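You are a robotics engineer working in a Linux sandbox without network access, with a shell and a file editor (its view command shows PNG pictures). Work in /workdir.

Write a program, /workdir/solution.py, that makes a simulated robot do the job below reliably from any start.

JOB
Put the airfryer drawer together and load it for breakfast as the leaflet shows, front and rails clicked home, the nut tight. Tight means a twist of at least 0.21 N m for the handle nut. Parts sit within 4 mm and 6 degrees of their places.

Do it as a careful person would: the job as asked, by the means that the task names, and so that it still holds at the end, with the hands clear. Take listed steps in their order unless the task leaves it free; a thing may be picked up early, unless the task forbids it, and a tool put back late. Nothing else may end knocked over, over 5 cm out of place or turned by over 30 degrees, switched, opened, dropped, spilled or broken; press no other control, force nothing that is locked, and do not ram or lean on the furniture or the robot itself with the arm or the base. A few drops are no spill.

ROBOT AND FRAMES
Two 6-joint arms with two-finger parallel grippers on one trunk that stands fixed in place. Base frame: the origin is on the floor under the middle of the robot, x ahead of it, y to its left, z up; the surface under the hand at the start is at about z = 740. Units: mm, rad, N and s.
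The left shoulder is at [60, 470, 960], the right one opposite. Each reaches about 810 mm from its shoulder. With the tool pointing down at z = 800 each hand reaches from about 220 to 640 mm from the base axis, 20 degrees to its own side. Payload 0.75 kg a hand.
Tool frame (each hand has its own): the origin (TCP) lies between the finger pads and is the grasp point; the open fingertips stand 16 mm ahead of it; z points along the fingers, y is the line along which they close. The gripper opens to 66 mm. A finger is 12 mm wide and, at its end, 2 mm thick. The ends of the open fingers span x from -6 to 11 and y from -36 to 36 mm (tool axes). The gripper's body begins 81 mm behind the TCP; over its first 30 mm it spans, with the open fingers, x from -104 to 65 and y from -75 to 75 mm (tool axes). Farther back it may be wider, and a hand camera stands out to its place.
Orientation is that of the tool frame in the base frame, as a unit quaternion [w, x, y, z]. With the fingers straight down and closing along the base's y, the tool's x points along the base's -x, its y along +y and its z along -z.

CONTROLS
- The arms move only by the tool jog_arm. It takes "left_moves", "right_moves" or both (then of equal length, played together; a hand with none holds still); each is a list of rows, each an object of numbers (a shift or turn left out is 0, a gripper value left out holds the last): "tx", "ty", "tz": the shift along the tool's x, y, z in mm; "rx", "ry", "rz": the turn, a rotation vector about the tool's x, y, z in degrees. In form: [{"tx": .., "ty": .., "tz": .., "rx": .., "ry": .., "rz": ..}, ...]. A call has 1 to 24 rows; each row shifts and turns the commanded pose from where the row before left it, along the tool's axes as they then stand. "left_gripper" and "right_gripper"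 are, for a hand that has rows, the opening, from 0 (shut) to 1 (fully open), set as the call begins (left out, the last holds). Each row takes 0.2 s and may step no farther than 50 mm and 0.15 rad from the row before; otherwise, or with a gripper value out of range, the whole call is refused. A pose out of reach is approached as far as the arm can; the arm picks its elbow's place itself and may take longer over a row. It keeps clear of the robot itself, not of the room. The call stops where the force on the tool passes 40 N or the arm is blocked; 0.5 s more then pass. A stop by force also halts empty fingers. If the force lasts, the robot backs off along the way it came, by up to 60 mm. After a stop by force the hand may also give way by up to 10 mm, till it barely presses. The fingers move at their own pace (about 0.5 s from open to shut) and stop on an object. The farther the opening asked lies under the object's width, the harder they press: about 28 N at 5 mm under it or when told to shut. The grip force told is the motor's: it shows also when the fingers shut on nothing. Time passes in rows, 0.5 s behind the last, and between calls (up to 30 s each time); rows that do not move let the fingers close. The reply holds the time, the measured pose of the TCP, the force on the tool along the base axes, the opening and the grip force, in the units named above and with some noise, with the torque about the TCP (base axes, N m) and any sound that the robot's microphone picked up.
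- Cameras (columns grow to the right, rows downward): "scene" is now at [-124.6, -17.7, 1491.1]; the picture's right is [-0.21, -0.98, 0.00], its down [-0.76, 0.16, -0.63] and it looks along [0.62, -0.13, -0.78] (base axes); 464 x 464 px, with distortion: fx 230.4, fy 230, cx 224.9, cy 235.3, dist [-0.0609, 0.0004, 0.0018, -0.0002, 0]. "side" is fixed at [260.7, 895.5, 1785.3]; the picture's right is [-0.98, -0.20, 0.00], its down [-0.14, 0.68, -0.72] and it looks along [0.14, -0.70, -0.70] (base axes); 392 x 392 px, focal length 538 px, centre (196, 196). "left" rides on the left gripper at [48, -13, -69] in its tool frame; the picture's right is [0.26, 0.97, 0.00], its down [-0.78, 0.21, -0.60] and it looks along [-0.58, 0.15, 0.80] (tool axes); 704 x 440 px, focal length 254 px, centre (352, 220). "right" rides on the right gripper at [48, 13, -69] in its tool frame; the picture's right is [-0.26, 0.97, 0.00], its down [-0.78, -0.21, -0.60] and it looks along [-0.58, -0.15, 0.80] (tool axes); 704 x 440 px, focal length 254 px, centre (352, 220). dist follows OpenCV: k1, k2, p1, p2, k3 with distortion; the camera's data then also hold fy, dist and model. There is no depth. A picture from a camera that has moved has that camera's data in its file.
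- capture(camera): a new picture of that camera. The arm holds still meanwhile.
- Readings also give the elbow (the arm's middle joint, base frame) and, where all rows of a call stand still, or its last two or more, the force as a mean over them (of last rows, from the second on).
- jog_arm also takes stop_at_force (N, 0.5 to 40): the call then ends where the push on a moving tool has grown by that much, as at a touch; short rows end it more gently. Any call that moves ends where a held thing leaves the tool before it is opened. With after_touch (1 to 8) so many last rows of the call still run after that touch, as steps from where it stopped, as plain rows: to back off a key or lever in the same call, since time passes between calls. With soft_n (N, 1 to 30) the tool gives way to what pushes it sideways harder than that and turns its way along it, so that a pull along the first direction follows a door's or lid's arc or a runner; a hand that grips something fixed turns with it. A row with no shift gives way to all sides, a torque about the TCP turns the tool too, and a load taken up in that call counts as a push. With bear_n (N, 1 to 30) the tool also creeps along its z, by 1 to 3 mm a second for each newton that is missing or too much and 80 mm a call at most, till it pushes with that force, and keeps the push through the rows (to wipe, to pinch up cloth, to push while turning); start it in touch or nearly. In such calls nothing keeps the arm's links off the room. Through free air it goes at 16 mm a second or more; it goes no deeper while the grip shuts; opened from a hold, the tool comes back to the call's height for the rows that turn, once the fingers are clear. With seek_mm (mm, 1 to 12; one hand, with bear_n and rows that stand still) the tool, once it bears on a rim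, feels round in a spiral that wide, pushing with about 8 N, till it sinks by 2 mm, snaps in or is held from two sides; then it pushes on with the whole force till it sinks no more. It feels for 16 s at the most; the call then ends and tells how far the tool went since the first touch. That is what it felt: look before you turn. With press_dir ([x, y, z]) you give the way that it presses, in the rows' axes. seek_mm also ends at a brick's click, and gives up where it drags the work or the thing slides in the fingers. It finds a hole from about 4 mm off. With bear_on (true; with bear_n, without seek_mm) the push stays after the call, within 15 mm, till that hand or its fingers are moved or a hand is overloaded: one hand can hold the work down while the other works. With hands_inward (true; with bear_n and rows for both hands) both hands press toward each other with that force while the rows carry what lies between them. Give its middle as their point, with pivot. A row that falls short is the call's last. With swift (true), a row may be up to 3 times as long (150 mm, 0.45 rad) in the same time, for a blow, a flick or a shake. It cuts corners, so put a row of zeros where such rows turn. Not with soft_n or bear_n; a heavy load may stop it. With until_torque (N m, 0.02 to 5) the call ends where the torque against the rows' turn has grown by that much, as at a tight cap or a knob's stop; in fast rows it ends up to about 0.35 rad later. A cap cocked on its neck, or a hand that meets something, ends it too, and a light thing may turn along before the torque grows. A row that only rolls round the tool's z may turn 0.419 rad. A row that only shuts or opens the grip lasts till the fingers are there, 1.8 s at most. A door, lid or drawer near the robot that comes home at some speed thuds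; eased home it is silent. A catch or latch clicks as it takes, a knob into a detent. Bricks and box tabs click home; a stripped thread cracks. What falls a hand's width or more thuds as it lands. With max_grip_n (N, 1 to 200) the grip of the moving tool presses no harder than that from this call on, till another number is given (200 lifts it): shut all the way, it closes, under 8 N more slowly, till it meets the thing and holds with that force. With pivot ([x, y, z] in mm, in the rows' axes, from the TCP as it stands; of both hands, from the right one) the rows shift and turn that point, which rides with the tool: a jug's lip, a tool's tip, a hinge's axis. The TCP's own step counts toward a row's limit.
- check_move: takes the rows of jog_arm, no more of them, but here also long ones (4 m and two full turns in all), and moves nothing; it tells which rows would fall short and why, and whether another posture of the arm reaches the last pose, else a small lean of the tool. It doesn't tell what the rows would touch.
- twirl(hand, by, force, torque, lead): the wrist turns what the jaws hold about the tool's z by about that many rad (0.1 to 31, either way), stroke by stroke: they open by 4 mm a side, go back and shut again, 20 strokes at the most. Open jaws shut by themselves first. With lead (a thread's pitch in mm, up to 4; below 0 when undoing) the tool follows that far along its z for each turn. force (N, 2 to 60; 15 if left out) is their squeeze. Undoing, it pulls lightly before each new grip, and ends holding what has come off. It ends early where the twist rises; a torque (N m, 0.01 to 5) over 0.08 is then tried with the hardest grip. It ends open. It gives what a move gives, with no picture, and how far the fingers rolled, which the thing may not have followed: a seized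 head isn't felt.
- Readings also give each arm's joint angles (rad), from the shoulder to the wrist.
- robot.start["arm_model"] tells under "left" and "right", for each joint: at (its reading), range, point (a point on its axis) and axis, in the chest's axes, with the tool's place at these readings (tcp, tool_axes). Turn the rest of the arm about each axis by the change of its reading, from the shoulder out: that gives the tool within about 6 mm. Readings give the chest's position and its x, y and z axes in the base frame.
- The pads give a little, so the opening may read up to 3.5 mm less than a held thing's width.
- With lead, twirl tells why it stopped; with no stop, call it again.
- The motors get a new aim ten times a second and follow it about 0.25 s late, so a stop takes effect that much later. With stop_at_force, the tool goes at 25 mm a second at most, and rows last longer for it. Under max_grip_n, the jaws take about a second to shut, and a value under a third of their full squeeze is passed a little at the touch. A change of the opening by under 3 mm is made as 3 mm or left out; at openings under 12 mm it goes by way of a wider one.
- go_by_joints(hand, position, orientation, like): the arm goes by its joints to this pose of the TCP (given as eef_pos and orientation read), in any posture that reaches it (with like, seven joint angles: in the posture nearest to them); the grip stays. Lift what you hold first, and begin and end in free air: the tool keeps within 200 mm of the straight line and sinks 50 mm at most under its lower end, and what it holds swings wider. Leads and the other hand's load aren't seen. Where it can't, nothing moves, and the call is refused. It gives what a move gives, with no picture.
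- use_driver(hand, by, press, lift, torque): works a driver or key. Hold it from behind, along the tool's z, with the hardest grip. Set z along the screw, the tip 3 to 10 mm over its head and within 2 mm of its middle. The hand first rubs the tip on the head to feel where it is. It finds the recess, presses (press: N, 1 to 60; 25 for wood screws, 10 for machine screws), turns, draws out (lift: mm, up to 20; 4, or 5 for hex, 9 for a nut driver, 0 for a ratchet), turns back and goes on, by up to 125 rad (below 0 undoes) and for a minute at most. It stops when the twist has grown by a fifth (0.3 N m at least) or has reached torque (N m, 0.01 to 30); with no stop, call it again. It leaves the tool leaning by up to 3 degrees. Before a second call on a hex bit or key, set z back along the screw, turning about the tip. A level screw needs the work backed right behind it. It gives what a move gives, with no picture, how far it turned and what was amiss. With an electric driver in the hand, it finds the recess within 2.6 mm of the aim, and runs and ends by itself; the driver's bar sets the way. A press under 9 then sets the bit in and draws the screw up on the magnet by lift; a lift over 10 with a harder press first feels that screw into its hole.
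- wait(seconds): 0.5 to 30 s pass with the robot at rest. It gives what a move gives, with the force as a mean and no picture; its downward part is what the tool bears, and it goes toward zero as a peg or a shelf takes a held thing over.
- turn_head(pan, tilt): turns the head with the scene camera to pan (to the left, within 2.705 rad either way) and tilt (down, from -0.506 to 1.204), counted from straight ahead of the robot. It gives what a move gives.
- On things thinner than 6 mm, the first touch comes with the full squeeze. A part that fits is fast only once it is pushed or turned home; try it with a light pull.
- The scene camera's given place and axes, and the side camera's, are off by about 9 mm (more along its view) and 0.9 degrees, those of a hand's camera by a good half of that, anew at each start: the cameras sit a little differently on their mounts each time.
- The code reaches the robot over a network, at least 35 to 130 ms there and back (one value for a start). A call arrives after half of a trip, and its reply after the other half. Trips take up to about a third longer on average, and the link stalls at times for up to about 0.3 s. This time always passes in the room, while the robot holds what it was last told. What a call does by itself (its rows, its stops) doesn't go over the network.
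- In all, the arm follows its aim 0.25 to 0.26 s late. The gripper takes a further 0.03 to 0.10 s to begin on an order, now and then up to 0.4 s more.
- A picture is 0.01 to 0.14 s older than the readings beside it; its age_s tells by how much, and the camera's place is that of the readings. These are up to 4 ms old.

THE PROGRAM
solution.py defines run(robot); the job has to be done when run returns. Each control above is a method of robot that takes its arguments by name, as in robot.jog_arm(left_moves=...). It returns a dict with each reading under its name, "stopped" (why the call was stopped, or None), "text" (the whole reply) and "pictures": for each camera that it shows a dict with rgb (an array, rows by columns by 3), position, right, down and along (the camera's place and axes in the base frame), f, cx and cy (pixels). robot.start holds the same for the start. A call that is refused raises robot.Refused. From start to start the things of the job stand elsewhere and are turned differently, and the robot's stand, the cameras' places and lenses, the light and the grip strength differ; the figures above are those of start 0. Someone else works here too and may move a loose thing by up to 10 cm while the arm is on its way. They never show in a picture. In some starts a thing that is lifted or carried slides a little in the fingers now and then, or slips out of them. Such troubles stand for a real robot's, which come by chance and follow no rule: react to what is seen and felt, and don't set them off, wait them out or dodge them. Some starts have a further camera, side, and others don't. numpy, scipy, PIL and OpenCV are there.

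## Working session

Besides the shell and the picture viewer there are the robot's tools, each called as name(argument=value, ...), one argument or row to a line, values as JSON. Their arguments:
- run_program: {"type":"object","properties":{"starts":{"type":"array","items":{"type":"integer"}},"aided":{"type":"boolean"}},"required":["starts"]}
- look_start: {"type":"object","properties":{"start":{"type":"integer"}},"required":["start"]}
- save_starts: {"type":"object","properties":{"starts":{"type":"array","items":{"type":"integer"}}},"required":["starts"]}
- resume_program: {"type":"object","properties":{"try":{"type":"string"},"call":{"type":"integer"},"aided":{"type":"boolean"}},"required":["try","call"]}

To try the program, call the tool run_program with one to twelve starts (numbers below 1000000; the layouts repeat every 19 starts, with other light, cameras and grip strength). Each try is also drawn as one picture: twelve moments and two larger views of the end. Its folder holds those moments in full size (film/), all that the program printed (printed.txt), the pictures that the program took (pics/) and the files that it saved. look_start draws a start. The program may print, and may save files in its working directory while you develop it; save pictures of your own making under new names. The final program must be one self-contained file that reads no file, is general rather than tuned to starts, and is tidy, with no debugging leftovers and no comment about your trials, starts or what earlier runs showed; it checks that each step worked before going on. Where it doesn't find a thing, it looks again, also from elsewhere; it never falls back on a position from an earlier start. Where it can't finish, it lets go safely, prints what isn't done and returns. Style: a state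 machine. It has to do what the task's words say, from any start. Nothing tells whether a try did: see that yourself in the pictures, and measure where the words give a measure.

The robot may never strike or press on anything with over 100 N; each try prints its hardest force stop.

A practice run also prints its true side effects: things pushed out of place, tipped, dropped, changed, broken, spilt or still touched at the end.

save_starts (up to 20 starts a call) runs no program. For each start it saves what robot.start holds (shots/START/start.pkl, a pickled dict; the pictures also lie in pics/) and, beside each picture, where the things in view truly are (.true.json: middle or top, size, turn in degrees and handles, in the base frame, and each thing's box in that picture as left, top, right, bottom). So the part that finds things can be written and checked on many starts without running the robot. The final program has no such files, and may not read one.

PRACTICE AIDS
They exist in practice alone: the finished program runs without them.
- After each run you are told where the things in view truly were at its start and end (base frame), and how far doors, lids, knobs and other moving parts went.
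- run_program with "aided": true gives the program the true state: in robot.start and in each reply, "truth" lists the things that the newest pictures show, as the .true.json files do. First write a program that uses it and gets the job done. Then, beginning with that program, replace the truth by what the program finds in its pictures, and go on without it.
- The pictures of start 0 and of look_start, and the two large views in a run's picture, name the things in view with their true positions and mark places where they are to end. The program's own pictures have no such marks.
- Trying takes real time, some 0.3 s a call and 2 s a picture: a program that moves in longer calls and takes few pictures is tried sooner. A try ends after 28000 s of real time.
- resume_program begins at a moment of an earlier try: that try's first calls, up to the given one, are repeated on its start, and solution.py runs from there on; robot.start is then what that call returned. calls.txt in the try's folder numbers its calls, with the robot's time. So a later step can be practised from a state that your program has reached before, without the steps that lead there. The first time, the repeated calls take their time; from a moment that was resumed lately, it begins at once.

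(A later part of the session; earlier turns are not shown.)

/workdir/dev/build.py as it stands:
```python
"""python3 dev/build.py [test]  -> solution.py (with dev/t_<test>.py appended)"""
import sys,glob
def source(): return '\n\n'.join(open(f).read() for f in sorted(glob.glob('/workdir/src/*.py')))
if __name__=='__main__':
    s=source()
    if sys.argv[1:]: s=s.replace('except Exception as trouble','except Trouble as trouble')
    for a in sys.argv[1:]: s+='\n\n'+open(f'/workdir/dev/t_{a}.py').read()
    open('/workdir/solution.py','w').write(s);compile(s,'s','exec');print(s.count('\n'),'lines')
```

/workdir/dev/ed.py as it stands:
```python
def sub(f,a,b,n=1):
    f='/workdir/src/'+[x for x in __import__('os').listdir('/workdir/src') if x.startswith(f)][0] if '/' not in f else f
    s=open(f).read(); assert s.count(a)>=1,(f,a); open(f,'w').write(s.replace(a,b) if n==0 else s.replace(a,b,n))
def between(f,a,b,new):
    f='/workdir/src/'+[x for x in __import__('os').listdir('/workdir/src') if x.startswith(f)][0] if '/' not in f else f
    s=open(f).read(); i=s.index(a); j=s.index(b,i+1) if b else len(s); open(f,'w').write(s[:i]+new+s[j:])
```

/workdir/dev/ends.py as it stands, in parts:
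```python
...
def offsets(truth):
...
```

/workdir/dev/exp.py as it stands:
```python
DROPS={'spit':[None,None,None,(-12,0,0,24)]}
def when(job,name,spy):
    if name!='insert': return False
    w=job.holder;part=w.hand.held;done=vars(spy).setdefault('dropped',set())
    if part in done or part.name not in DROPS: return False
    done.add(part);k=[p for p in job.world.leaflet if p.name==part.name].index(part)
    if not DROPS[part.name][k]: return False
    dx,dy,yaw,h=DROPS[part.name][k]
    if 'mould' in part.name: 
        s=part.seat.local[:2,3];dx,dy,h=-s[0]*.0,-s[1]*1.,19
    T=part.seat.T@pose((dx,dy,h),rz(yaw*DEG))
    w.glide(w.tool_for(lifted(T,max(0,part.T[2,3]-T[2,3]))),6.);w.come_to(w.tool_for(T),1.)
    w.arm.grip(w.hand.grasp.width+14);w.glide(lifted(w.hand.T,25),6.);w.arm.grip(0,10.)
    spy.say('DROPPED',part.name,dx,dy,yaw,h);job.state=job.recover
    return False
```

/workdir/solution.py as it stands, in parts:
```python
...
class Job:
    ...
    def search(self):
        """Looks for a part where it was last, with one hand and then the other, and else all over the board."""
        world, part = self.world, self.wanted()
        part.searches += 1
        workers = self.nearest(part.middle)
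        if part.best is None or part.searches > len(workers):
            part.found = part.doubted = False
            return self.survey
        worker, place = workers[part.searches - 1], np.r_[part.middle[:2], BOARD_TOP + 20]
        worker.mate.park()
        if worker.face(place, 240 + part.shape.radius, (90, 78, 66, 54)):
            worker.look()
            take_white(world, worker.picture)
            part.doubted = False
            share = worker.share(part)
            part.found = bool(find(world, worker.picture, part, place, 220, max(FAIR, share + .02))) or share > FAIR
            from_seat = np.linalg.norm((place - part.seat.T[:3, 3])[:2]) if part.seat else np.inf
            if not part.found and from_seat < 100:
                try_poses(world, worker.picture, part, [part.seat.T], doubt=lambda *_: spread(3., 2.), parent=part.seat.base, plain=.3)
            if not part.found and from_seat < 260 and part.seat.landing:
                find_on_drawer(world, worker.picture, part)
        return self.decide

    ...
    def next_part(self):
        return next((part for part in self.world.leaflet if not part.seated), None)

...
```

```bash
cd /workdir/runs; t=$(ls -d 07*_start575 | tail -1); echo $t; grep -n "DROPPED\|!!\|== \|sits spit\|JUDGE\|closed" $t/trace.txt | sed -n '/DROPPED/,$p' | cut -d: -f2- | cut -c1-120 | head -30
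```

```text
079_start575
[988] DROPPED spit -12 0 0 24
[989] !! recover: the spit has left the fingers
[989] == recover  (1644 s, real 308, cpu 49)
[989] == search spit (1644 s, real 308, cpu 49)
[993] == fetch spit cost 15.8 right lean 17 at [-0.6  0.   1.9] final (1652 s, real 313, cpu 51)
[996] == fetch spit cost 13.3 right lean 17 at [0.6 0.  1.9] final (1657 s, real 316, cpu 52)
[1007]   closed 21.6 [-0.7  0.  -0.5] rot[ 0.  -0.2 -0. ]
[1009] == fit_in spit (1681 s, real 329, cpu 54)
[1015] == insert  (1691 s, real 339, cpu 56)
[1030] == set_right spit (1705 s, real 356, cpu 59)
[1030] == release  (1705 s, real 356, cpu 59)
[1032] == check  (1710 s, real 358, cpu 59)
[1034]   sits spit [-0.1 -1.6  1.2] rot[-0.   0.   0.2]
[1034] == inspect  (1710 s, real 361, cpu 60)
[1039]   sits spit [-1.   0.3  0.9] rot[-0.1 -0.  -0.1]
[1039]   sits spit [0.2 0.1 1. ] rot[ 0.   0.  -0.2]
[1039]   sits spit [-0.5  0.3  1. ] rot[-0.  -0.   0.1]
[1039]   sits spit [ 0.1 -1.6  1.1] rot[ 0.1 -0.   0.1]
[1039] == finish  (1725 s, real 367, cpu 61)
[1041] !! The drawer is put together and loaded.
[1042] JUDGE 14/14 seen, worst 2.7 
```

```bash
cd /workdir/dev; export OMP_NUM_THREADS=1 OPENBLAS_NUM_THREADS=1 PYTHONPATH=.:$PYTHONPATH; python3 - <<'EOF'
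from ed import *
sub('m_','if not part.found and from_seat < 260 and part.seat.landing:','if not part.found and from_seat < 260 and part.seat.landing and part is self.next_part():')
EOF
mv exp.py /tmp/exp_drop.py; cp stop0.txt stop.txt; python3 build.py; python3 lint.py | head -3; cp /workdir/solution.py /tmp/final_080.py; rm -rf /tmp/src_080; cp -r /workdir/src /tmp/src_080; grep -c "t_log\|open(\|pickle\|truth" /workdir/solution.py; diff /tmp/final_076.py /workdir/solution.py
```

```text
3139 lines
unused def run
attrs never read set()
longest [135, 135, 137, 140, 141]
0
800c800,801
<     lined up, a part waits a little aside of its entry, and over it. It is lowered toward a height beyond its place."""
---
>     lined up, a part waits a little aside of its entry, and over it. It is lowered toward a height beyond its place.
>     If it falls onto the drawer, it comes to lie about as high over the board as landing tells."""
802,803c803,804
<     def __init__(self, base, place, entry, caught, push=0., feel=0., aside=0., over=22., play=1.2, beyond=7.):
<         self.base, self.local = base, pose(place)
---
>     def __init__(self, base, place, entry, caught, push=0., feel=0., aside=0., over=22., play=1.2, beyond=7., landing=None):
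>         self.base, self.local, self.landing = base, pose(place), landing
1074c1075
<         self.nut.seat = Seat(self.front, (26.4, 0, 69), 6.5, 3.7, feel=6., aside=10., over=10.)
---
>         self.nut.seat = Seat(self.front, (26.4, 0, 69), 6.5, 3.7, feel=6., aside=10., over=10., landing=3.)
1077c1078
<             mould.seat = Seat(self.plate, (x, y, 0), 15., 6.)
---
>             mould.seat = Seat(self.plate, (x, y, 0), 15., 6., landing=15.)
1081c1082
<             spit.seat = Seat(self.pan, (x, -.5, 83.3), 10., 4.5, beyond=4.)
---
>             spit.seat = Seat(self.pan, (x, -.5, 83.3), 10., 4.5, beyond=4., landing=78.)
1387,1388c1388,1389
< def candidates(world, picture, thing, centre, radius):
<     """The few poses within radius of centre, and on or about the board, in which a part matches a picture best."""
---
> def candidates(world, picture, thing, centre, radius, level=0.):
>     """The few poses within radius of centre, on or about the board or at a level over it, in which a part matches a picture best."""
1398c1399
<         inside = np.c_[grid, np.full(len(grid), BOARD_TOP + apply(rest, kind.spots.mean(0))[2])]
---
>         inside = np.c_[grid, np.full(len(grid), BOARD_TOP + level + apply(rest, kind.spots.mean(0))[2])]
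1406c1407
<             poses = on_top(world, kind, rest, *draws.T)
---
>             poses = lifted(on_top(world, kind, rest, *draws.T), level)
1456c1457,1465
< def blind_spots(world, picture, but):
---
> def find_on_drawer(world, picture, part):
>     """Searches a picture for a part that has fallen into the drawer or across its rails."""
>     picture.blind = blind_spots(world, picture, part, [other for other in world.parts if other.colour == part.colour])
>     poses = candidates(world, picture, part, world.pan.middle, 120, part.seat.landing)
>     picture.blind = None
>     try_poses(world, picture, part, poses, doubt=lambda *_: spread(5., 4.), parent=part.seat.base, plain=.4)
> 
> 
> def blind_spots(world, picture, but, among=None):
1459c1468
<     bodies = [(thing.shape, thing.T) for thing in world.parts
---
>     bodies = [(thing.shape, thing.T) for thing in among or world.parts
1528c1537
<         if part in seen:
---
>         if part.found and part in seen:
1753c1762,1764
<     'spit': pinches([(0, y, .5) for y in (0, -20, 20)], [EX], 22., 10, cost=lambda p: abs(p[1]) / 20, squeeze=4.)}
---
>     'spit': (pinches([(0, y, .5) for y in (0, -20, 20)], [EX], 22., 10, cost=lambda p: abs(p[1]) / 20, squeeze=4.)
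>              + [grasp for R in (ry(17 * DEG), ry(-17 * DEG)) for grasp in
>                 pinches([R @ (0, 0, 2.)], [R @ EX], 22., 7, [R @ -UP], 30, cost=lambda p: 12., squeeze=4., slack=7.)])}
2716c2727,2728
<             if not part.found and part.seat and np.linalg.norm((place - part.seat.T[:3, 3])[:2]) < 100:
---
>             from_seat = np.linalg.norm((place - part.seat.T[:3, 3])[:2]) if part.seat else np.inf
>             if not part.found and from_seat < 100:
2717a2730,2731
>             if not part.found and from_seat < 260 and part.seat.landing and part is self.next_part():
>                 find_on_drawer(world, worker.picture, part)
2797c2811
<         pan = self.world.pan
---
>         pan, self.drags = self.world.pan, self.drags + 1
2801d2814
<         self.drags += 1
```

run_program(
  starts=[1036,1037,1038,1039,1040,1041,1042,1043,1044,1045],
  aided=false,
)

```text
start 1036: the program ran to its end; ended at 1889 s after 1170 calls; force stops 0; side effects: none; picture: runs/080_start1036/film.png
truly, at the start (base frame, mm): fryer pan middle [545.0, -69.0, 789.0], turned 60.0 degrees; drawer handle middle [265.0, -385.0, 754.0], turned 91.0 degrees; crisper plate middle [534.0, 286.0, 773.0], turned -49.0 degrees; teal egg mould middle [277.0, 139.0, 768.0], turned 36.0 degrees; orange egg mould middle [404.0, 125.0, 768.0], turned 133.0 degrees; orange egg mould middle [355.0, 255.0, 768.0], turned -90.0 degrees; teal egg mould middle [354.0, 377.0, 768.0], turned 105.0 degrees; sausage spit middle [436.0, -355.0, 763.0], turned -90.0 degrees; sausage spit middle [436.0, -395.0, 763.0], turned -90.0 degrees; sausage spit middle [436.0, -435.0, 763.0], turned -90.0 degrees; sausage spit middle [436.0, -475.0, 763.0], turned -90.0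 degrees; drawer front middle [500.0, -254.0, 790.0], turned -90.0 degrees; handle nut middle [294.0, -215.0, 755.0], turned -100.0 degrees; notched rail middle [365.0, -50.0, 761.0], turned -90.0 degrees; notched rail middle [313.0, -50.0, 761.0], turned -90.0 degrees; white kitchen board middle [440.0, -70.0, 755.0], turned -90.0 degrees
truly, at the end (base frame, mm): fryer pan middle [392.0, -71.0, 789.0], turned -49.0 degrees; drawer handle middle [494.0, -190.0, 812.0], turned -50.0 degrees; crisper plate middle [384.0, -63.0, 777.0], turned -49.0 degrees; teal egg mould middle [382.0, -6.0, 772.0], turned 33.0 degrees; orange egg mould middle [328.0, -53.0, 772.0], turned 100.0 degrees; orange egg mould middle [441.0, -74.0, 772.0], turned 176.0 degrees; teal egg mould middle [387.0, -121.0, 772.0], turned 163.0 degrees; sausage spit middle [342.0, -20.0, 832.0], turned -49.0 degrees; sausage spit middle [394.0, -80.0, 832.0], turned -49.0 degrees; sausage spit middle [368.0, -50.0, 832.0], turned -49.0 degrees; sausage spit middle [420.0, -111.0, 832.0], turned -49.0 degrees; drawer front middle [464.0, -154.0, 800.0], turned -49.0 degrees; handle nut middle [471.0, -163.0, 829.0], turned 127.0 degrees; notched rail middle [325.0, -114.0, 827.0], turned -49.0 degrees; notched rail middle [444.0, -11.0, 827.0], turned -49.0 degrees
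insert: the front does not come into line with its seat
fetch: the fingers did not get the handle
fetch: the fingers did not get the handle
fit_in: the rail has slid in the fingers
fetch: the rail has slid in the fingers
The drawer is put together and loaded.

start 1037: the program ran to its end; ended at 1907 s after 1143 calls; force stops 0; side effects: none; picture: runs/080_start1037/film.png
truly, at the start (base frame, mm): fryer pan middle [579.0, -33.0, 789.0], turned 72.0 degrees; drawer handle middle [410.0, -162.0, 757.0], turned -77.0 degrees; crisper plate middle [605.0, 207.0, 769.0], turned -6.0 degrees; teal egg mould middle [315.0, 185.0, 766.0], turned -6.0 degrees; orange egg mould middle [313.0, 411.0, 765.0], turned -103.0 degrees; orange egg mould middle [491.0, 523.0, 760.0], turned -116.0 degrees; teal egg mould middle [439.0, 396.0, 768.0], turned -94.0 degrees; sausage spit middle [486.0, -304.0, 763.0], turned -90.0 degrees; sausage spit middle [486.0, -344.0, 763.0], turned -90.0 degrees; sausage spit middle [486.0, -384.0, 763.0], turned -90.0 degrees; sausage spit middle [486.0, -424.0, 763.0], turned -90.0 degrees; drawer front middle [550.0, -204.0, 790.0], turned -90.0 degrees; handle nut middle [358.0, -180.0, 755.0], turned -90.0 degrees; notched rail middle [433.0, 11.0, 753.0], turned 97.0 degrees; notched rail middle [363.0, 0.0, 761.0], turned -90.0 degrees; white kitchen board middle [490.0, -20.0, 755.0], turned -90.0 degrees
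truly, at the end (base frame, mm): fryer pan middle [414.0, -3.0, 789.0], turned 178.0 degrees; drawer handle middle [258.0, 4.0, 812.0], turned 175.0 degrees; crisper plate middle [426.0, -4.0, 777.0], turned -2.0 degrees; teal egg mould middle [470.0, -42.0, 772.0], turned 145.0 degrees; orange egg mould middle [380.0, -38.0, 772.0], turned 63.0 degrees; orange egg mould middle [473.0, 30.0, 772.0], turned 169.0 degrees; teal egg mould middle [383.0, 34.0, 772.0], turned -176.0 degrees; sausage spit middle [446.0, 1.0, 832.0], turned 178.0 degrees; sausage spit middle [407.0, 3.0, 832.0], turned 178.0 degrees; sausage spit middle [486.0, -1.0, 832.0], turned 178.0 degrees; sausage spit middle [367.0, 5.0, 832.0], turned 178.0 degrees; drawer front middle [305.0, 1.0, 800.0], turned 178.0 degrees; handle nut middle [293.0, 1.0, 829.0], turned 146.0 degrees; notched rail middle [429.0, 75.0, 827.0], turned 178.0 degrees; notched rail middle [422.0, -82.0, 827.0], turned 178.0 degrees
insert: the teal mould does not come into line with its seat
The drawer is put together and loaded.

start 1038: the program ran to its end; ended at 1927 s after 1159 calls; force stops 0; side effects: none; picture: runs/080_start1038/film.png
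truly, at the start (base frame, mm): fryer pan middle [541.0, 19.0, 789.0], turned -177.0 degrees; drawer handle middle [370.0, -171.0, 757.0], turned -91.0 degrees; crisper plate middle [554.0, 221.0, 769.0], turned -9.0 degrees; teal egg mould middle [328.0, 142.0, 768.0], turned 63.0 degrees; orange egg mould middle [301.0, 223.0, 768.0], turned -25.0 degrees; orange egg mould middle [495.0, 402.0, 768.0], turned 163.0 degrees; teal egg mould middle [356.0, 320.0, 768.0], turned 120.0 degrees; sausage spit middle [440.0, -297.0, 763.0], turned -91.0 degrees; sausage spit middle [439.0, -337.0, 763.0], turned -91.0 degrees; sausage spit middle [439.0, -377.0, 763.0], turned -91.0 degrees; sausage spit middle [438.0, -417.0, 763.0], turned -91.0 degrees; drawer front middle [504.0, -197.0, 790.0], turned -91.0 degrees; handle nut middle [313.0, -171.0, 755.0], turned -91.0 degrees; notched rail middle [371.0, 9.0, 761.0], turned -91.0 degrees; notched rail middle [319.0, 9.0, 761.0], turned -91.0 degrees; white kitchen board middle [446.0, -12.0, 755.0], turned -91.0 degrees
truly, at the end (base frame, mm): fryer pan middle [392.0, -4.0, 789.0], turned -177.0 degrees; drawer handle middle [236.0, -12.0, 812.0], turned -179.0 degrees; crisper plate middle [404.0, -4.0, 777.0], turned 3.0 degrees; teal egg mould middle [451.0, -38.0, 772.0], turned 112.0 degrees; orange egg mould middle [362.0, -43.0, 772.0], turned 54.0 degrees; orange egg mould middle [448.0, 34.0, 772.0], turned 105.0 degrees; teal egg mould middle [357.0, 29.0, 772.0], turned 92.0 degrees; sausage spit middle [383.0, 1.0, 832.0], turned -177.0 degrees; sausage spit middle [424.0, 5.0, 832.0], turned -177.0 degrees; sausage spit middle [463.0, 6.0, 832.0], turned -177.0 degrees; sausage spit middle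 [344.0, -1.0, 832.0], turned -177.0 degrees; drawer front middle [283.0, -10.0, 800.0], turned -177.0 degrees; handle nut middle [271.0, -10.0, 829.0], turned -169.0 degrees; notched rail middle [399.0, 76.0, 827.0], turned 3.0 degrees; notched rail middle [408.0, -81.0, 827.0], turned -177.0 degrees
The drawer is put together and loaded.

start 1039: the program ran to its end; ended at 2269 s after 1397 calls; force stops 0; side effects: none; picture: runs/080_start1039/film.png
truly, at the start (base frame, mm): fryer pan middle [600.0, -137.0, 789.0], turned 168.0 degrees; drawer handle middle [415.0, -280.0, 757.0], turned -90.0 degrees; crisper plate middle [630.0, 116.0, 769.0], turned -106.0 degrees; teal egg mould middle [336.0, 220.0, 768.0], turned 70.0 degrees; orange egg mould middle [408.0, 70.0, 768.0], turned 82.0 degrees; orange egg mould middle [407.0, 349.0, 764.0], turned -180.0 degrees; teal egg mould middle [483.0, 289.0, 768.0], turned -96.0 degrees; sausage spit middle [486.0, -405.0, 763.0], turned -90.0 degrees; sausage spit middle [486.0, -445.0, 763.0], turned -90.0 degrees; sausage spit middle [486.0, -485.0, 763.0], turned -90.0 degrees; sausage spit middle [486.0, -525.0, 763.0], turned -90.0 degrees; drawer front middle [550.0, -304.0, 790.0], turned -90.0 degrees; handle nut middle [366.0, -261.0, 755.0], turned 171.0 degrees; notched rail middle [415.0, -100.0, 761.0], turned -90.0 degrees; notched rail middle [363.0, -100.0, 761.0], turned -90.0 degrees; white kitchen board middle [490.0, -120.0, 755.0], turned -90.0 degrees
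truly, at the end (base frame, mm): fryer pan middle [434.0, -44.0, 789.0], turned -66.0 degrees; drawer handle middle [499.0, -186.0, 812.0], turned -66.0 degrees; crisper plate middle [430.0, -34.0, 777.0], turned -66.0 degrees; teal egg mould middle [445.0, 22.0, 772.0], turned 17.0 degrees; orange egg mould middle [379.0, -7.0, 772.0], turned -11.0 degrees; orange egg mould middle [481.0, -60.0, 772.0], turned 49.0 degrees; teal egg mould middle [415.0, -89.0, 772.0], turned -71.0 degrees; sausage spit middle [399.0, 20.0, 832.0], turned -66.0 degrees; sausage spit middle [417.0, -17.0, 832.0], turned -66.0 degrees; sausage spit middle [433.0, -53.0, 832.0], turned -66.0 degrees; sausage spit middle [449.0, -89.0, 832.0], turned -66.0 degrees; drawer front middle [479.0, -144.0, 800.0], turned -66.0 degrees; handle nut middle [484.0, -155.0, 829.0], turned -177.0 degrees; notched rail middle [501.0, -1.0, 827.0], turned -66.0 degrees; notched rail middle [358.0, -65.0, 827.0], turned -66.0 degrees
The drawer is put together and loaded.

start 1040: the program ran to its end; ended at 1985 s after 1153 calls; force stops 0; side effects: none; picture: runs/080_start1040/film.png
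truly, at the start (base frame, mm): fryer pan middle [629.0, -145.0, 789.0], turned -89.0 degrees; drawer handle middle [326.0, -423.0, 757.0], turned -52.0 degrees; crisper plate middle [551.0, 189.0, 773.0], turned 61.0 degrees; teal egg mould middle [338.0, 88.0, 768.0], turned 131.0 degrees; orange egg mould middle [335.0, 186.0, 768.0], turned -38.0 degrees; orange egg mould middle [532.0, 384.0, 760.0], turned 96.0 degrees; teal egg mould middle [405.0, 285.0, 768.0], turned -90.0 degrees; sausage spit middle [486.0, -405.0, 763.0], turned -90.0 degrees; sausage spit middle [486.0, -445.0, 763.0], turned -90.0 degrees; sausage spit middle [486.0, -485.0, 763.0], turned -90.0 degrees; sausage spit middle [486.0, -525.0, 763.0], turned -90.0 degrees; drawer front middle [550.0, -304.0, 790.0], turned -90.0 degrees; handle nut middle [358.0, -280.0, 755.0], turned -90.0 degrees; notched rail middle [415.0, -100.0, 761.0], turned -90.0 degrees; notched rail middle [363.0, -100.0, 761.0], turned -90.0 degrees; white kitchen board middle [490.0, -120.0, 755.0], turned -90.0 degrees
truly, at the end (base frame, mm): fryer pan middle [419.0, -56.0, 789.0], turned -69.0 degrees; drawer handle middle [477.0, -202.0, 812.0], turned -68.0 degrees; crisper plate middle [417.0, -46.0, 777.0], turned 111.0 degrees; teal egg mould middle [435.0, 9.0, 772.0], turned 153.0 degrees; orange egg mould middle [368.0, -17.0, 772.0], turned -65.0 degrees; orange egg mould middle [467.0, -75.0, 772.0], turned -33.0 degrees; teal egg mould middle [400.0, -101.0, 772.0], turned -59.0 degrees; sausage spit middle [418.0, -65.0, 832.0], turned -69.0 degrees; sausage spit middle [390.0, 10.0, 832.0], turned -69.0 degrees; sausage spit middle [404.0, -28.0, 832.0], turned -69.0 degrees; sausage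 spit middle [432.0, -103.0, 832.0], turned -69.0 degrees; drawer front middle [459.0, -158.0, 800.0], turned -69.0 degrees; handle nut middle [463.0, -170.0, 829.0], turned -59.0 degrees; notched rail middle [342.0, -74.0, 827.0], turned -69.0 degrees; notched rail middle [488.0, -17.0, 827.0], turned 111.0 degrees
The drawer is put together and loaded.

start 1041: the program ran to its end; ended at 1778 s after 1079 calls; force stops 0; side effects: none; picture: runs/080_start1041/film.png
truly, at the start (base frame, mm): fryer pan middle [572.0, -29.0, 789.0], turned 77.0 degrees; drawer handle middle [305.0, -166.0, 749.0], turned 97.0 degrees; crisper plate middle [590.0, 236.0, 773.0], turned -151.0 degrees; teal egg mould middle [341.0, 111.0, 768.0], turned -32.0 degrees; orange egg mould middle [357.0, 200.0, 768.0], turned 21.0 degrees; orange egg mould middle [397.0, 288.0, 768.0], turned -88.0 degrees; teal egg mould middle [444.0, 409.0, 768.0], turned 59.0 degrees; sausage spit middle [495.0, -319.0, 763.0], turned -88.0 degrees; sausage spit middle [496.0, -359.0, 763.0], turned -88.0 degrees; sausage spit middle [498.0, -399.0, 763.0], turned -88.0 degrees; sausage spit middle [499.0, -439.0, 763.0], turned -88.0 degrees; drawer front middle [556.0, -217.0, 790.0], turned -88.0 degrees; handle nut middle [369.0, -216.0, 755.0], turned -102.0 degrees; notched rail middle [416.0, -17.0, 761.0], turned -88.0 degrees; notched rail middle [364.0, -18.0, 761.0], turned -88.0 degrees; white kitchen board middle [491.0, -35.0, 755.0], turned -88.0 degrees
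truly, at the end (base frame, mm): fryer pan middle [426.0, -23.0, 789.0], turned -177.0 degrees; drawer handle middle [270.0, -31.0, 812.0], turned -180.0 degrees; crisper plate middle [438.0, -23.0, 777.0], turned -176.0 degrees; teal egg mould middle [390.0, 10.0, 772.0], turned -80.0 degrees; orange egg mould middle [480.0, 16.0, 772.0], turned 26.0 degrees; orange egg mould middle [396.0, -62.0, 772.0], turned 110.0 degrees; teal egg mould middle [486.0, -56.0, 772.0], turned -85.0 degrees; sausage spit middle [377.0, -22.0, 832.0], turned -177.0 degrees; sausage spit middle [498.0, -14.0, 832.0], turned -177.0 degrees; sausage spit middle [458.0, -16.0, 832.0], turned -177.0 degrees; sausage spit middle [418.0, -18.0, 832.0], turned -177.0 degrees; drawer front middle [317.0, -29.0, 800.0], turned -177.0 degrees; handle nut middle [305.0, -30.0, 829.0], turned -178.0 degrees; notched rail middle [433.0, 56.0, 827.0], turned 3.0 degrees; notched rail middle [442.0, -101.0, 827.0], turned -177.0 degrees
fetch: the orange mould is no longer before the fingers
The drawer is put together and loaded.

start 1042: the program ran to its end; ended at 1995 s after 1299 calls; force stops 0; side effects: none; picture: runs/080_start1042/film.png
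truly, at the start (base frame, mm): fryer pan middle [623.0, 130.0, 789.0], turned -88.0 degrees; drawer handle middle [344.0, -271.0, 757.0], turned -70.0 degrees; crisper plate middle [557.0, 342.0, 773.0], turned -89.0 degrees; teal egg mould middle [369.0, 229.0, 768.0], turned 3.0 degrees; orange egg mould middle [305.0, 412.0, 765.0], turned 9.0 degrees; orange egg mould middle [400.0, 403.0, 768.0], turned -89.0 degrees; teal egg mould middle [515.0, 483.0, 768.0], turned -18.0 degrees; sausage spit middle [494.0, -204.0, 763.0], turned -89.0 degrees; sausage spit middle [495.0, -244.0, 763.0], turned -89.0 degrees; sausage spit middle [496.0, -284.0, 763.0], turned -89.0 degrees; sausage spit middle [496.0, -324.0, 763.0], turned -89.0 degrees; drawer front middle [545.0, -58.0, 772.0], turned 14.0 degrees; handle nut middle [363.0, -82.0, 755.0], turned -89.0 degrees; notched rail middle [411.0, 44.0, 753.0], turned -102.0 degrees; notched rail middle [365.0, 98.0, 761.0], turned -89.0 degrees; white kitchen board middle [492.0, 80.0, 755.0], turned -89.0 degrees
truly, at the end (base frame, mm): fryer pan middle [401.0, -11.0, 789.0], turned 151.0 degrees; drawer handle middle [265.0, 65.0, 812.0], turned 148.0 degrees; crisper plate middle [412.0, -17.0, 777.0], turned -29.0 degrees; teal egg mould middle [433.0, -71.0, 772.0], turned 96.0 degrees; orange egg mould middle [355.0, -27.0, 772.0], turned 104.0 degrees; orange egg mould middle [469.0, -8.0, 772.0], turned -177.0 degrees; teal egg mould middle [390.0, 36.0, 772.0], turned -91.0 degrees; sausage spit middle [396.0, -4.0, 832.0], turned 151.0 degrees; sausage spit middle [431.0, -23.0, 832.0], turned 151.0 degrees; sausage spit middle [467.0, -41.0, 832.0], turned 151.0 degrees; sausage spit middle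 [361.0, 15.0, 832.0], turned 151.0 degrees; drawer front middle [305.0, 42.0, 800.0], turned 151.0 degrees; handle nut middle [295.0, 48.0, 829.0], turned -123.0 degrees; notched rail middle [449.0, 52.0, 827.0], turned 151.0 degrees; notched rail middle [373.0, -85.0, 827.0], turned -29.0 degrees
push_home: the rail did not click home
The drawer is put together and loaded.

start 1043: the program ran to its end; ended at 1956 s after 1228 calls; force stops 0; side effects: none; picture: runs/080_start1043/film.png
truly, at the start (base frame, mm): fryer pan middle [596.0, -104.0, 789.0], turned 0.0 degrees; drawer handle middle [309.0, -408.0, 754.0], turned 78.0 degrees; crisper plate middle [624.0, 154.0, 769.0], turned -97.0 degrees; teal egg mould middle [431.0, 60.0, 768.0], turned 56.0 degrees; orange egg mould middle [343.0, 130.0, 768.0], turned -17.0 degrees; orange egg mould middle [405.0, 205.0, 768.0], turned -90.0 degrees; teal egg mould middle [449.0, 297.0, 768.0], turned 129.0 degrees; sausage spit middle [486.0, -404.0, 763.0], turned -90.0 degrees; sausage spit middle [486.0, -444.0, 763.0], turned -90.0 degrees; sausage spit middle [486.0, -484.0, 763.0], turned -90.0 degrees; sausage spit middle [486.0, -524.0, 763.0], turned -90.0 degrees; drawer front middle [550.0, -304.0, 790.0], turned -90.0 degrees; handle nut middle [358.0, -280.0, 755.0], turned -90.0 degrees; notched rail middle [415.0, -100.0, 761.0], turned -90.0 degrees; notched rail middle [363.0, -100.0, 761.0], turned -90.0 degrees; white kitchen board middle [490.0, -120.0, 755.0], turned -90.0 degrees
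truly, at the end (base frame, mm): fryer pan middle [401.0, -43.0, 789.0], turned -93.0 degrees; drawer handle middle [393.0, -199.0, 812.0], turned -93.0 degrees; crisper plate middle [402.0, -32.0, 777.0], turned -93.0 degrees; teal egg mould middle [441.0, 11.0, 772.0], turned 90.0 degrees; orange egg mould middle [369.0, 15.0, 772.0], turned -92.0 degrees; orange egg mould middle [436.0, -79.0, 772.0], turned 161.0 degrees; teal egg mould middle [364.0, -75.0, 772.0], turned 163.0 degrees; sausage spit middle [399.0, -10.0, 832.0], turned -93.0 degrees; sausage spit middle [397.0, -50.0, 832.0], turned -93.0 degrees; sausage spit middle [401.0, 29.0, 832.0], turned -93.0 degrees; sausage spit middle [393.0, -90.0, 832.0], turned -93.0 degrees; drawer front middle [395.0, -152.0, 800.0], turned -93.0 degrees; handle nut middle [394.0, -164.0, 829.0], turned -121.0 degrees; notched rail middle [480.0, -36.0, 827.0], turned -93.0 degrees; notched rail middle [323.0, -27.0, 827.0], turned -93.0 degrees
The drawer is put together and loaded.

start 1044: the program ran to its end; ended at 1815 s after 1100 calls; force stops 0; side effects: none; picture: runs/080_start1044/film.png
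truly, at the start (base frame, mm): fryer pan middle [530.0, 48.0, 789.0], turned -175.0 degrees; drawer handle middle [379.0, -145.0, 757.0], turned 75.0 degrees; crisper plate middle [532.0, 285.0, 773.0], turned 74.0 degrees; teal egg mould middle [322.0, 217.0, 768.0], turned -106.0 degrees; orange egg mould middle [278.0, 443.0, 768.0], turned -2.0 degrees; orange egg mould middle [429.0, 484.0, 765.0], turned -144.0 degrees; teal egg mould middle [349.0, 426.0, 768.0], turned -89.0 degrees; sausage spit middle [440.0, -263.0, 763.0], turned -89.0 degrees; sausage spit middle [441.0, -303.0, 763.0], turned -89.0 degrees; sausage spit middle [441.0, -343.0, 763.0], turned -89.0 degrees; sausage spit middle [442.0, -383.0, 763.0], turned -89.0 degrees; drawer front middle [503.0, -161.0, 790.0], turned -89.0 degrees; handle nut middle [310.0, -140.0, 755.0], turned -89.0 degrees; notched rail middle [365.0, 41.0, 761.0], turned -89.0 degrees; notched rail middle [313.0, 40.0, 761.0], turned -89.0 degrees; white kitchen board middle [440.0, 22.0, 755.0], turned -89.0 degrees
truly, at the end (base frame, mm): fryer pan middle [387.0, 15.0, 789.0], turned -179.0 degrees; drawer handle middle [231.0, 14.0, 812.0], turned 178.0 degrees; crisper plate middle [399.0, 17.0, 777.0], turned 0.0 degrees; teal egg mould middle [444.0, -19.0, 772.0], turned -30.0 degrees; orange egg mould middle [444.0, 53.0, 772.0], turned -138.0 degrees; orange egg mould middle [354.0, -20.0, 772.0], turned -139.0 degrees; teal egg mould middle [353.0, 53.0, 772.0], turned -125.0 degrees; sausage spit middle [339.0, 20.0, 832.0], turned -180.0 degrees; sausage spit middle [458.0, 21.0, 832.0], turned -180.0 degrees; sausage spit middle [418.0, 21.0, 832.0], turned -180.0 degrees; sausage spit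 middle [378.0, 20.0, 832.0], turned -180.0 degrees; drawer front middle [277.0, 14.0, 800.0], turned -179.0 degrees; handle nut middle [265.0, 14.0, 829.0], turned -125.0 degrees; notched rail middle [399.0, -63.0, 827.0], turned -179.0 degrees; notched rail middle [398.0, 94.0, 827.0], turned 1.0 degrees
fetch: the fingers did not get the nut
The drawer is put together and loaded.

start 1045: the program ran to its end; ended at 1797 s after 1107 calls; force stops 0; side effects: none; picture: runs/080_start1045/film.png
truly, at the start (base frame, mm): fryer pan middle [495.0, -111.0, 789.0], turned -90.0 degrees; drawer handle middle [365.0, -280.0, 757.0], turned -90.0 degrees; crisper plate middle [535.0, 117.0, 773.0], turned -19.0 degrees; teal egg mould middle [280.0, 211.0, 768.0], turned -127.0 degrees; orange egg mould middle [352.0, 76.0, 768.0], turned -170.0 degrees; orange egg mould middle [360.0, 167.0, 768.0], turned 88.0 degrees; teal egg mould middle [411.0, 311.0, 768.0], turned 70.0 degrees; sausage spit middle [436.0, -404.0, 763.0], turned -90.0 degrees; sausage spit middle [436.0, -444.0, 763.0], turned -90.0 degrees; sausage spit middle [436.0, -484.0, 763.0], turned -90.0 degrees; sausage spit middle [436.0, -524.0, 763.0], turned -90.0 degrees; drawer front middle [500.0, -304.0, 790.0], turned -90.0 degrees; handle nut middle [308.0, -280.0, 755.0], turned -90.0 degrees; notched rail middle [365.0, -100.0, 761.0], turned -90.0 degrees; notched rail middle [322.0, -116.0, 753.0], turned 82.0 degrees; white kitchen board middle [440.0, -120.0, 755.0], turned -90.0 degrees
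truly, at the end (base frame, mm): fryer pan middle [407.0, -80.0, 789.0], turned -48.0 degrees; drawer handle middle [512.0, -197.0, 812.0], turned -49.0 degrees; crisper plate middle [400.0, -72.0, 777.0], turned -47.0 degrees; teal egg mould middle [397.0, -14.0, 772.0], turned -142.0 degrees; orange egg mould middle [457.0, -80.0, 772.0], turned -99.0 degrees; orange egg mould middle [343.0, -63.0, 772.0], turned 85.0 degrees; teal egg mould middle [404.0, -129.0, 772.0], turned 129.0 degrees; sausage spit middle [356.0, -30.0, 832.0], turned -48.0 degrees; sausage spit middle [409.0, -89.0, 832.0], turned -48.0 degrees; sausage spit middle [436.0, -119.0, 832.0], turned -48.0 degrees; sausage spit middle [382.0, -60.0, 832.0], turned -48.0 degrees; drawer front middle [481.0, -162.0, 800.0], turned -48.0 degrees; handle nut middle [489.0, -170.0, 829.0], turned 140.0 degrees; notched rail middle [458.0, -19.0, 827.0], turned -48.0 degrees; notched rail middle [341.0, -125.0, 827.0], turned -48.0 degrees; orange t-shirt middle [634.0, 554.0, 775.0], its own corners (two of the hem, then the upper outer ends) [[693.0, 579.0, 741.0], [643.0, 532.0, 741.0], [528.0, 565.0, 741.0], [609.0, 593.0, 741.0]], the middle of its top edge [618.0, 575.0, 817.0], 17% lying open
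The drawer is put together and loaded.
```

```bash
cd /workdir/dev; export OMP_NUM_THREADS=1 OPENBLAS_NUM_THREADS=1 PYTHONPATH=.:$PYTHONPATH; cat > /tmp/m80.py <<'EOF'
from ends import *
N=['fryer pan','drawer handle','crisper plate','teal egg mould','orange egg mould','orange egg mould','teal egg mould']+['sausage spit']*4+['drawer front','handle nut','notched rail','notched rail']
D={1036:'392 -71 789 -49;494 -190 812 -50;384 -63 777 -49;382 -6 772 33;328 -53 772 100;441 -74 772 176;387 -121 772 163;342 -20 832 -49;394 -80 832 -49;368 -50 832 -49;420 -111 832 -49;464 -154 800 -49;471 -163 829 127;325 -114 827 -49;444 -11 827 -49',
1037:'414 -3 789 178;258 4 812 175;426 -4 777 -2;470 -42 772 145;380 -38 772 63;473 30 772 169;383 34 772 -176;446 1 832 178;407 3 832 178;486 -1 832 178;367 5 832 178;305 1 800 178;293 1 829 146;429 75 827 178;422 -82 827 178',
1038:'392 -4 789 -177;236 -12 812 -179;404 -4 777 3;451 -38 772 112;362 -43 772 54;448 34 772 105;357 29 772 92;383 1 832 -177;424 5 832 -177;463 6 832 -177;344 -1 832 -177;283 -10 800 -177;271 -10 829 -169;399 76 827 3;408 -81 827 -177',
1039:'434 -44 789 -66;499 -186 812 -66;430 -34 777 -66;445 22 772 17;379 -7 772 -11;481 -60 772 49;415 -89 772 -71;399 20 832 -66;417 -17 832 -66;433 -53 832 -66;449 -89 832 -66;479 -144 800 -66;484 -155 829 -177;501 -1 827 -66;358 -65 827 -66',
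1040:'419 -56 789 -69;477 -202 812 -68;417 -46 777 111;435 9 772 153;368 -17 772 -65;467 -75 772 -33;400 -101 772 -59;418 -65 832 -69;390 10 832 -69;404 -28 832 -69;432 -103 832 -69;459 -158 800 -69;463 -170 829 -59;342 -74 827 -69;488 -17 827 111',
1041:'426 -23 789 -177;270 -31 812 -180;438 -23 777 -176;390 10 772 -80;480 16 772 26;396 -62 772 110;486 -56 772 -85;377 -22 832 -177;498 -14 832 -177;458 -16 832 -177;418 -18 832 -177;317 -29 800 -177;305 -30 829 -178;433 56 827 3;442 -101 827 -177',
1042:'401 -11 789 151;265 65 812 148;412 -17 777 -29;433 -71 772 96;355 -27 772 104;469 -8 772 -177;390 36 772 -91;396 -4 832 151;431 -23 832 151;467 -41 832 151;361 15 832 151;305 42 800 151;295 48 829 -123;449 52 827 151;373 -85 827 -29',
1043:'401 -43 789 -93;393 -199 812 -93;402 -32 777 -93;441 11 772 90;369 15 772 -92;436 -79 772 161;364 -75 772 163;399 -10 832 -93;397 -50 832 -93;401 29 832 -93;393 -90 832 -93;395 -152 800 -93;394 -164 829 -121;480 -36 827 -93;323 -27 827 -93',
1044:'387 15 789 -179;231 14 812 178;399 17 777 0;444 -19 772 -30;444 53 772 -138;354 -20 772 -139;353 53 772 -125;339 20 832 -180;458 21 832 -180;418 21 832 -180;378 20 832 -180;277 14 800 -179;265 14 829 -125;399 -63 827 -179;398 94 827 1',
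1045:'407 -80 789 -48;512 -197 812 -49;400 -72 777 -47;397 -14 772 -142;457 -80 772 -99;343 -63 772 85;404 -129 772 129;356 -30 832 -48;409 -89 832 -48;436 -119 832 -48;382 -60 832 -48;481 -162 800 -48;489 -170 829 140;458 -19 827 -48;341 -125 827 -48'}
for s,d in D.items():
    tr=[dict(name=n,centre=v[:3],yaw=v[3]) for n,r in zip(N,d.split(';')) for v in [list(map(float,r.split()))]]
    O=offsets(tr);a=max(O,key=lambda o:np.linalg.norm(o[1]));b=max((o for o in O if o[0] not in('mould','nut')),key=lambda o:abs(o[2]))
    print(s,len(O),'worst shift',a[0],round(float(np.linalg.norm(a[1])),1),'worst turn',b[0],round(float(b[2]),1))
EOF
python3 /tmp/m80.py; cmp /workdir/solution.py /workdir/runs/080_start1045/solution.py && echo "solution.py is the tested file"
```

```text
1036 14 worst shift mould 1.3 worst turn handle -0.8
1037 14 worst shift spit 2.1 worst turn handle -2.8
1038 14 worst shift mould 2.3 worst turn handle -2.3
1039 14 worst shift spit 1.9 worst turn handle -0.1
1040 14 worst shift mould 3.0 worst turn handle 0.7
1041 14 worst shift mould 1.7 worst turn handle -3.2
1042 14 worst shift mould 1.6 worst turn handle -3.0
1043 14 worst shift spit 1.5 worst turn handle 0.2
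1044 14 worst shift mould 2.2 worst turn handle -2.5
1045 14 worst shift mould 1.3 worst turn handle -1.2
solution.py is the tested file
```

View /workdir/runs/080_start1036/film.png

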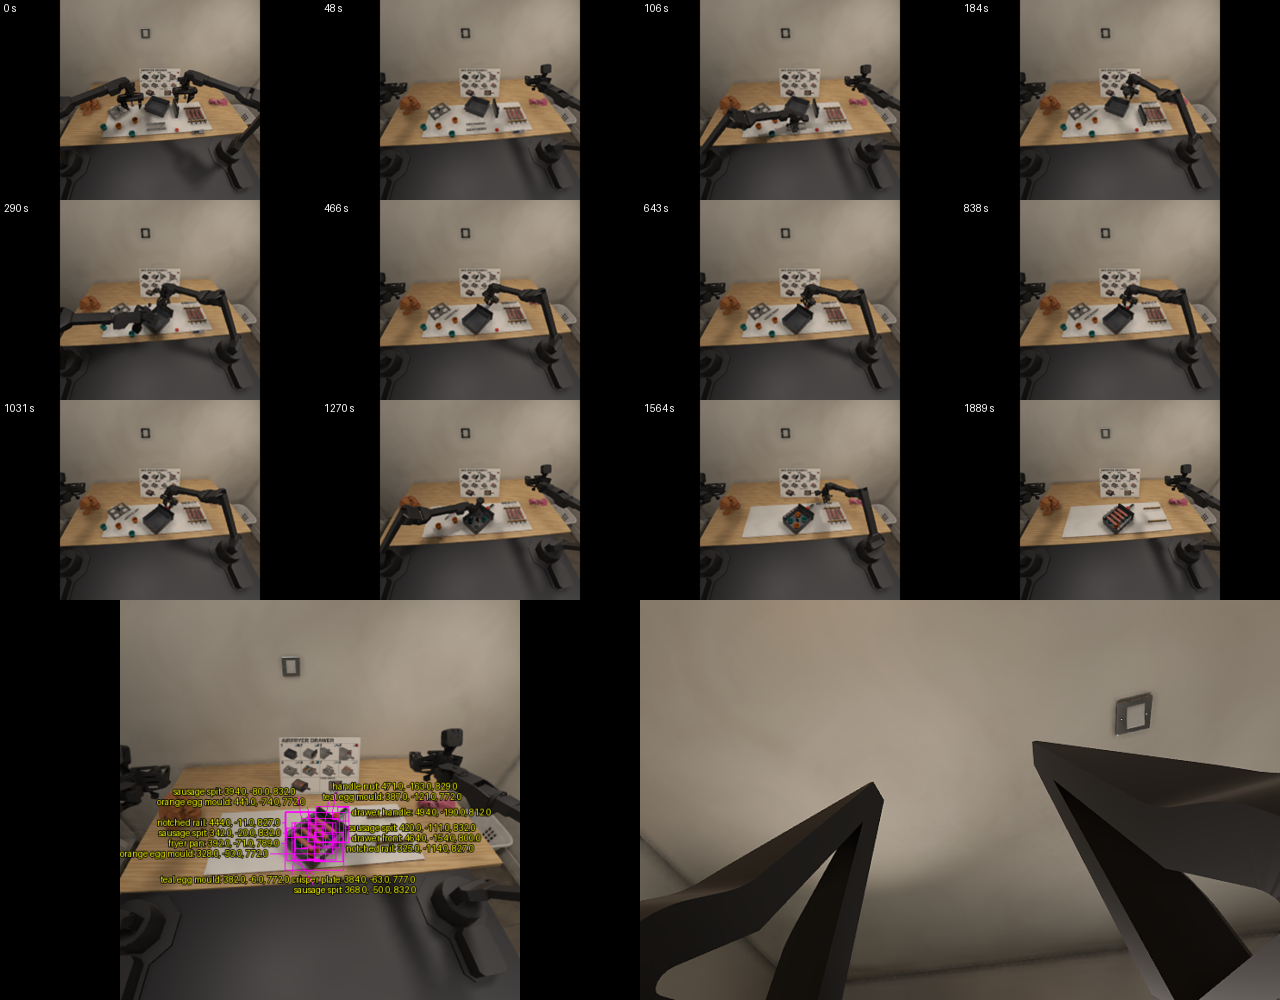

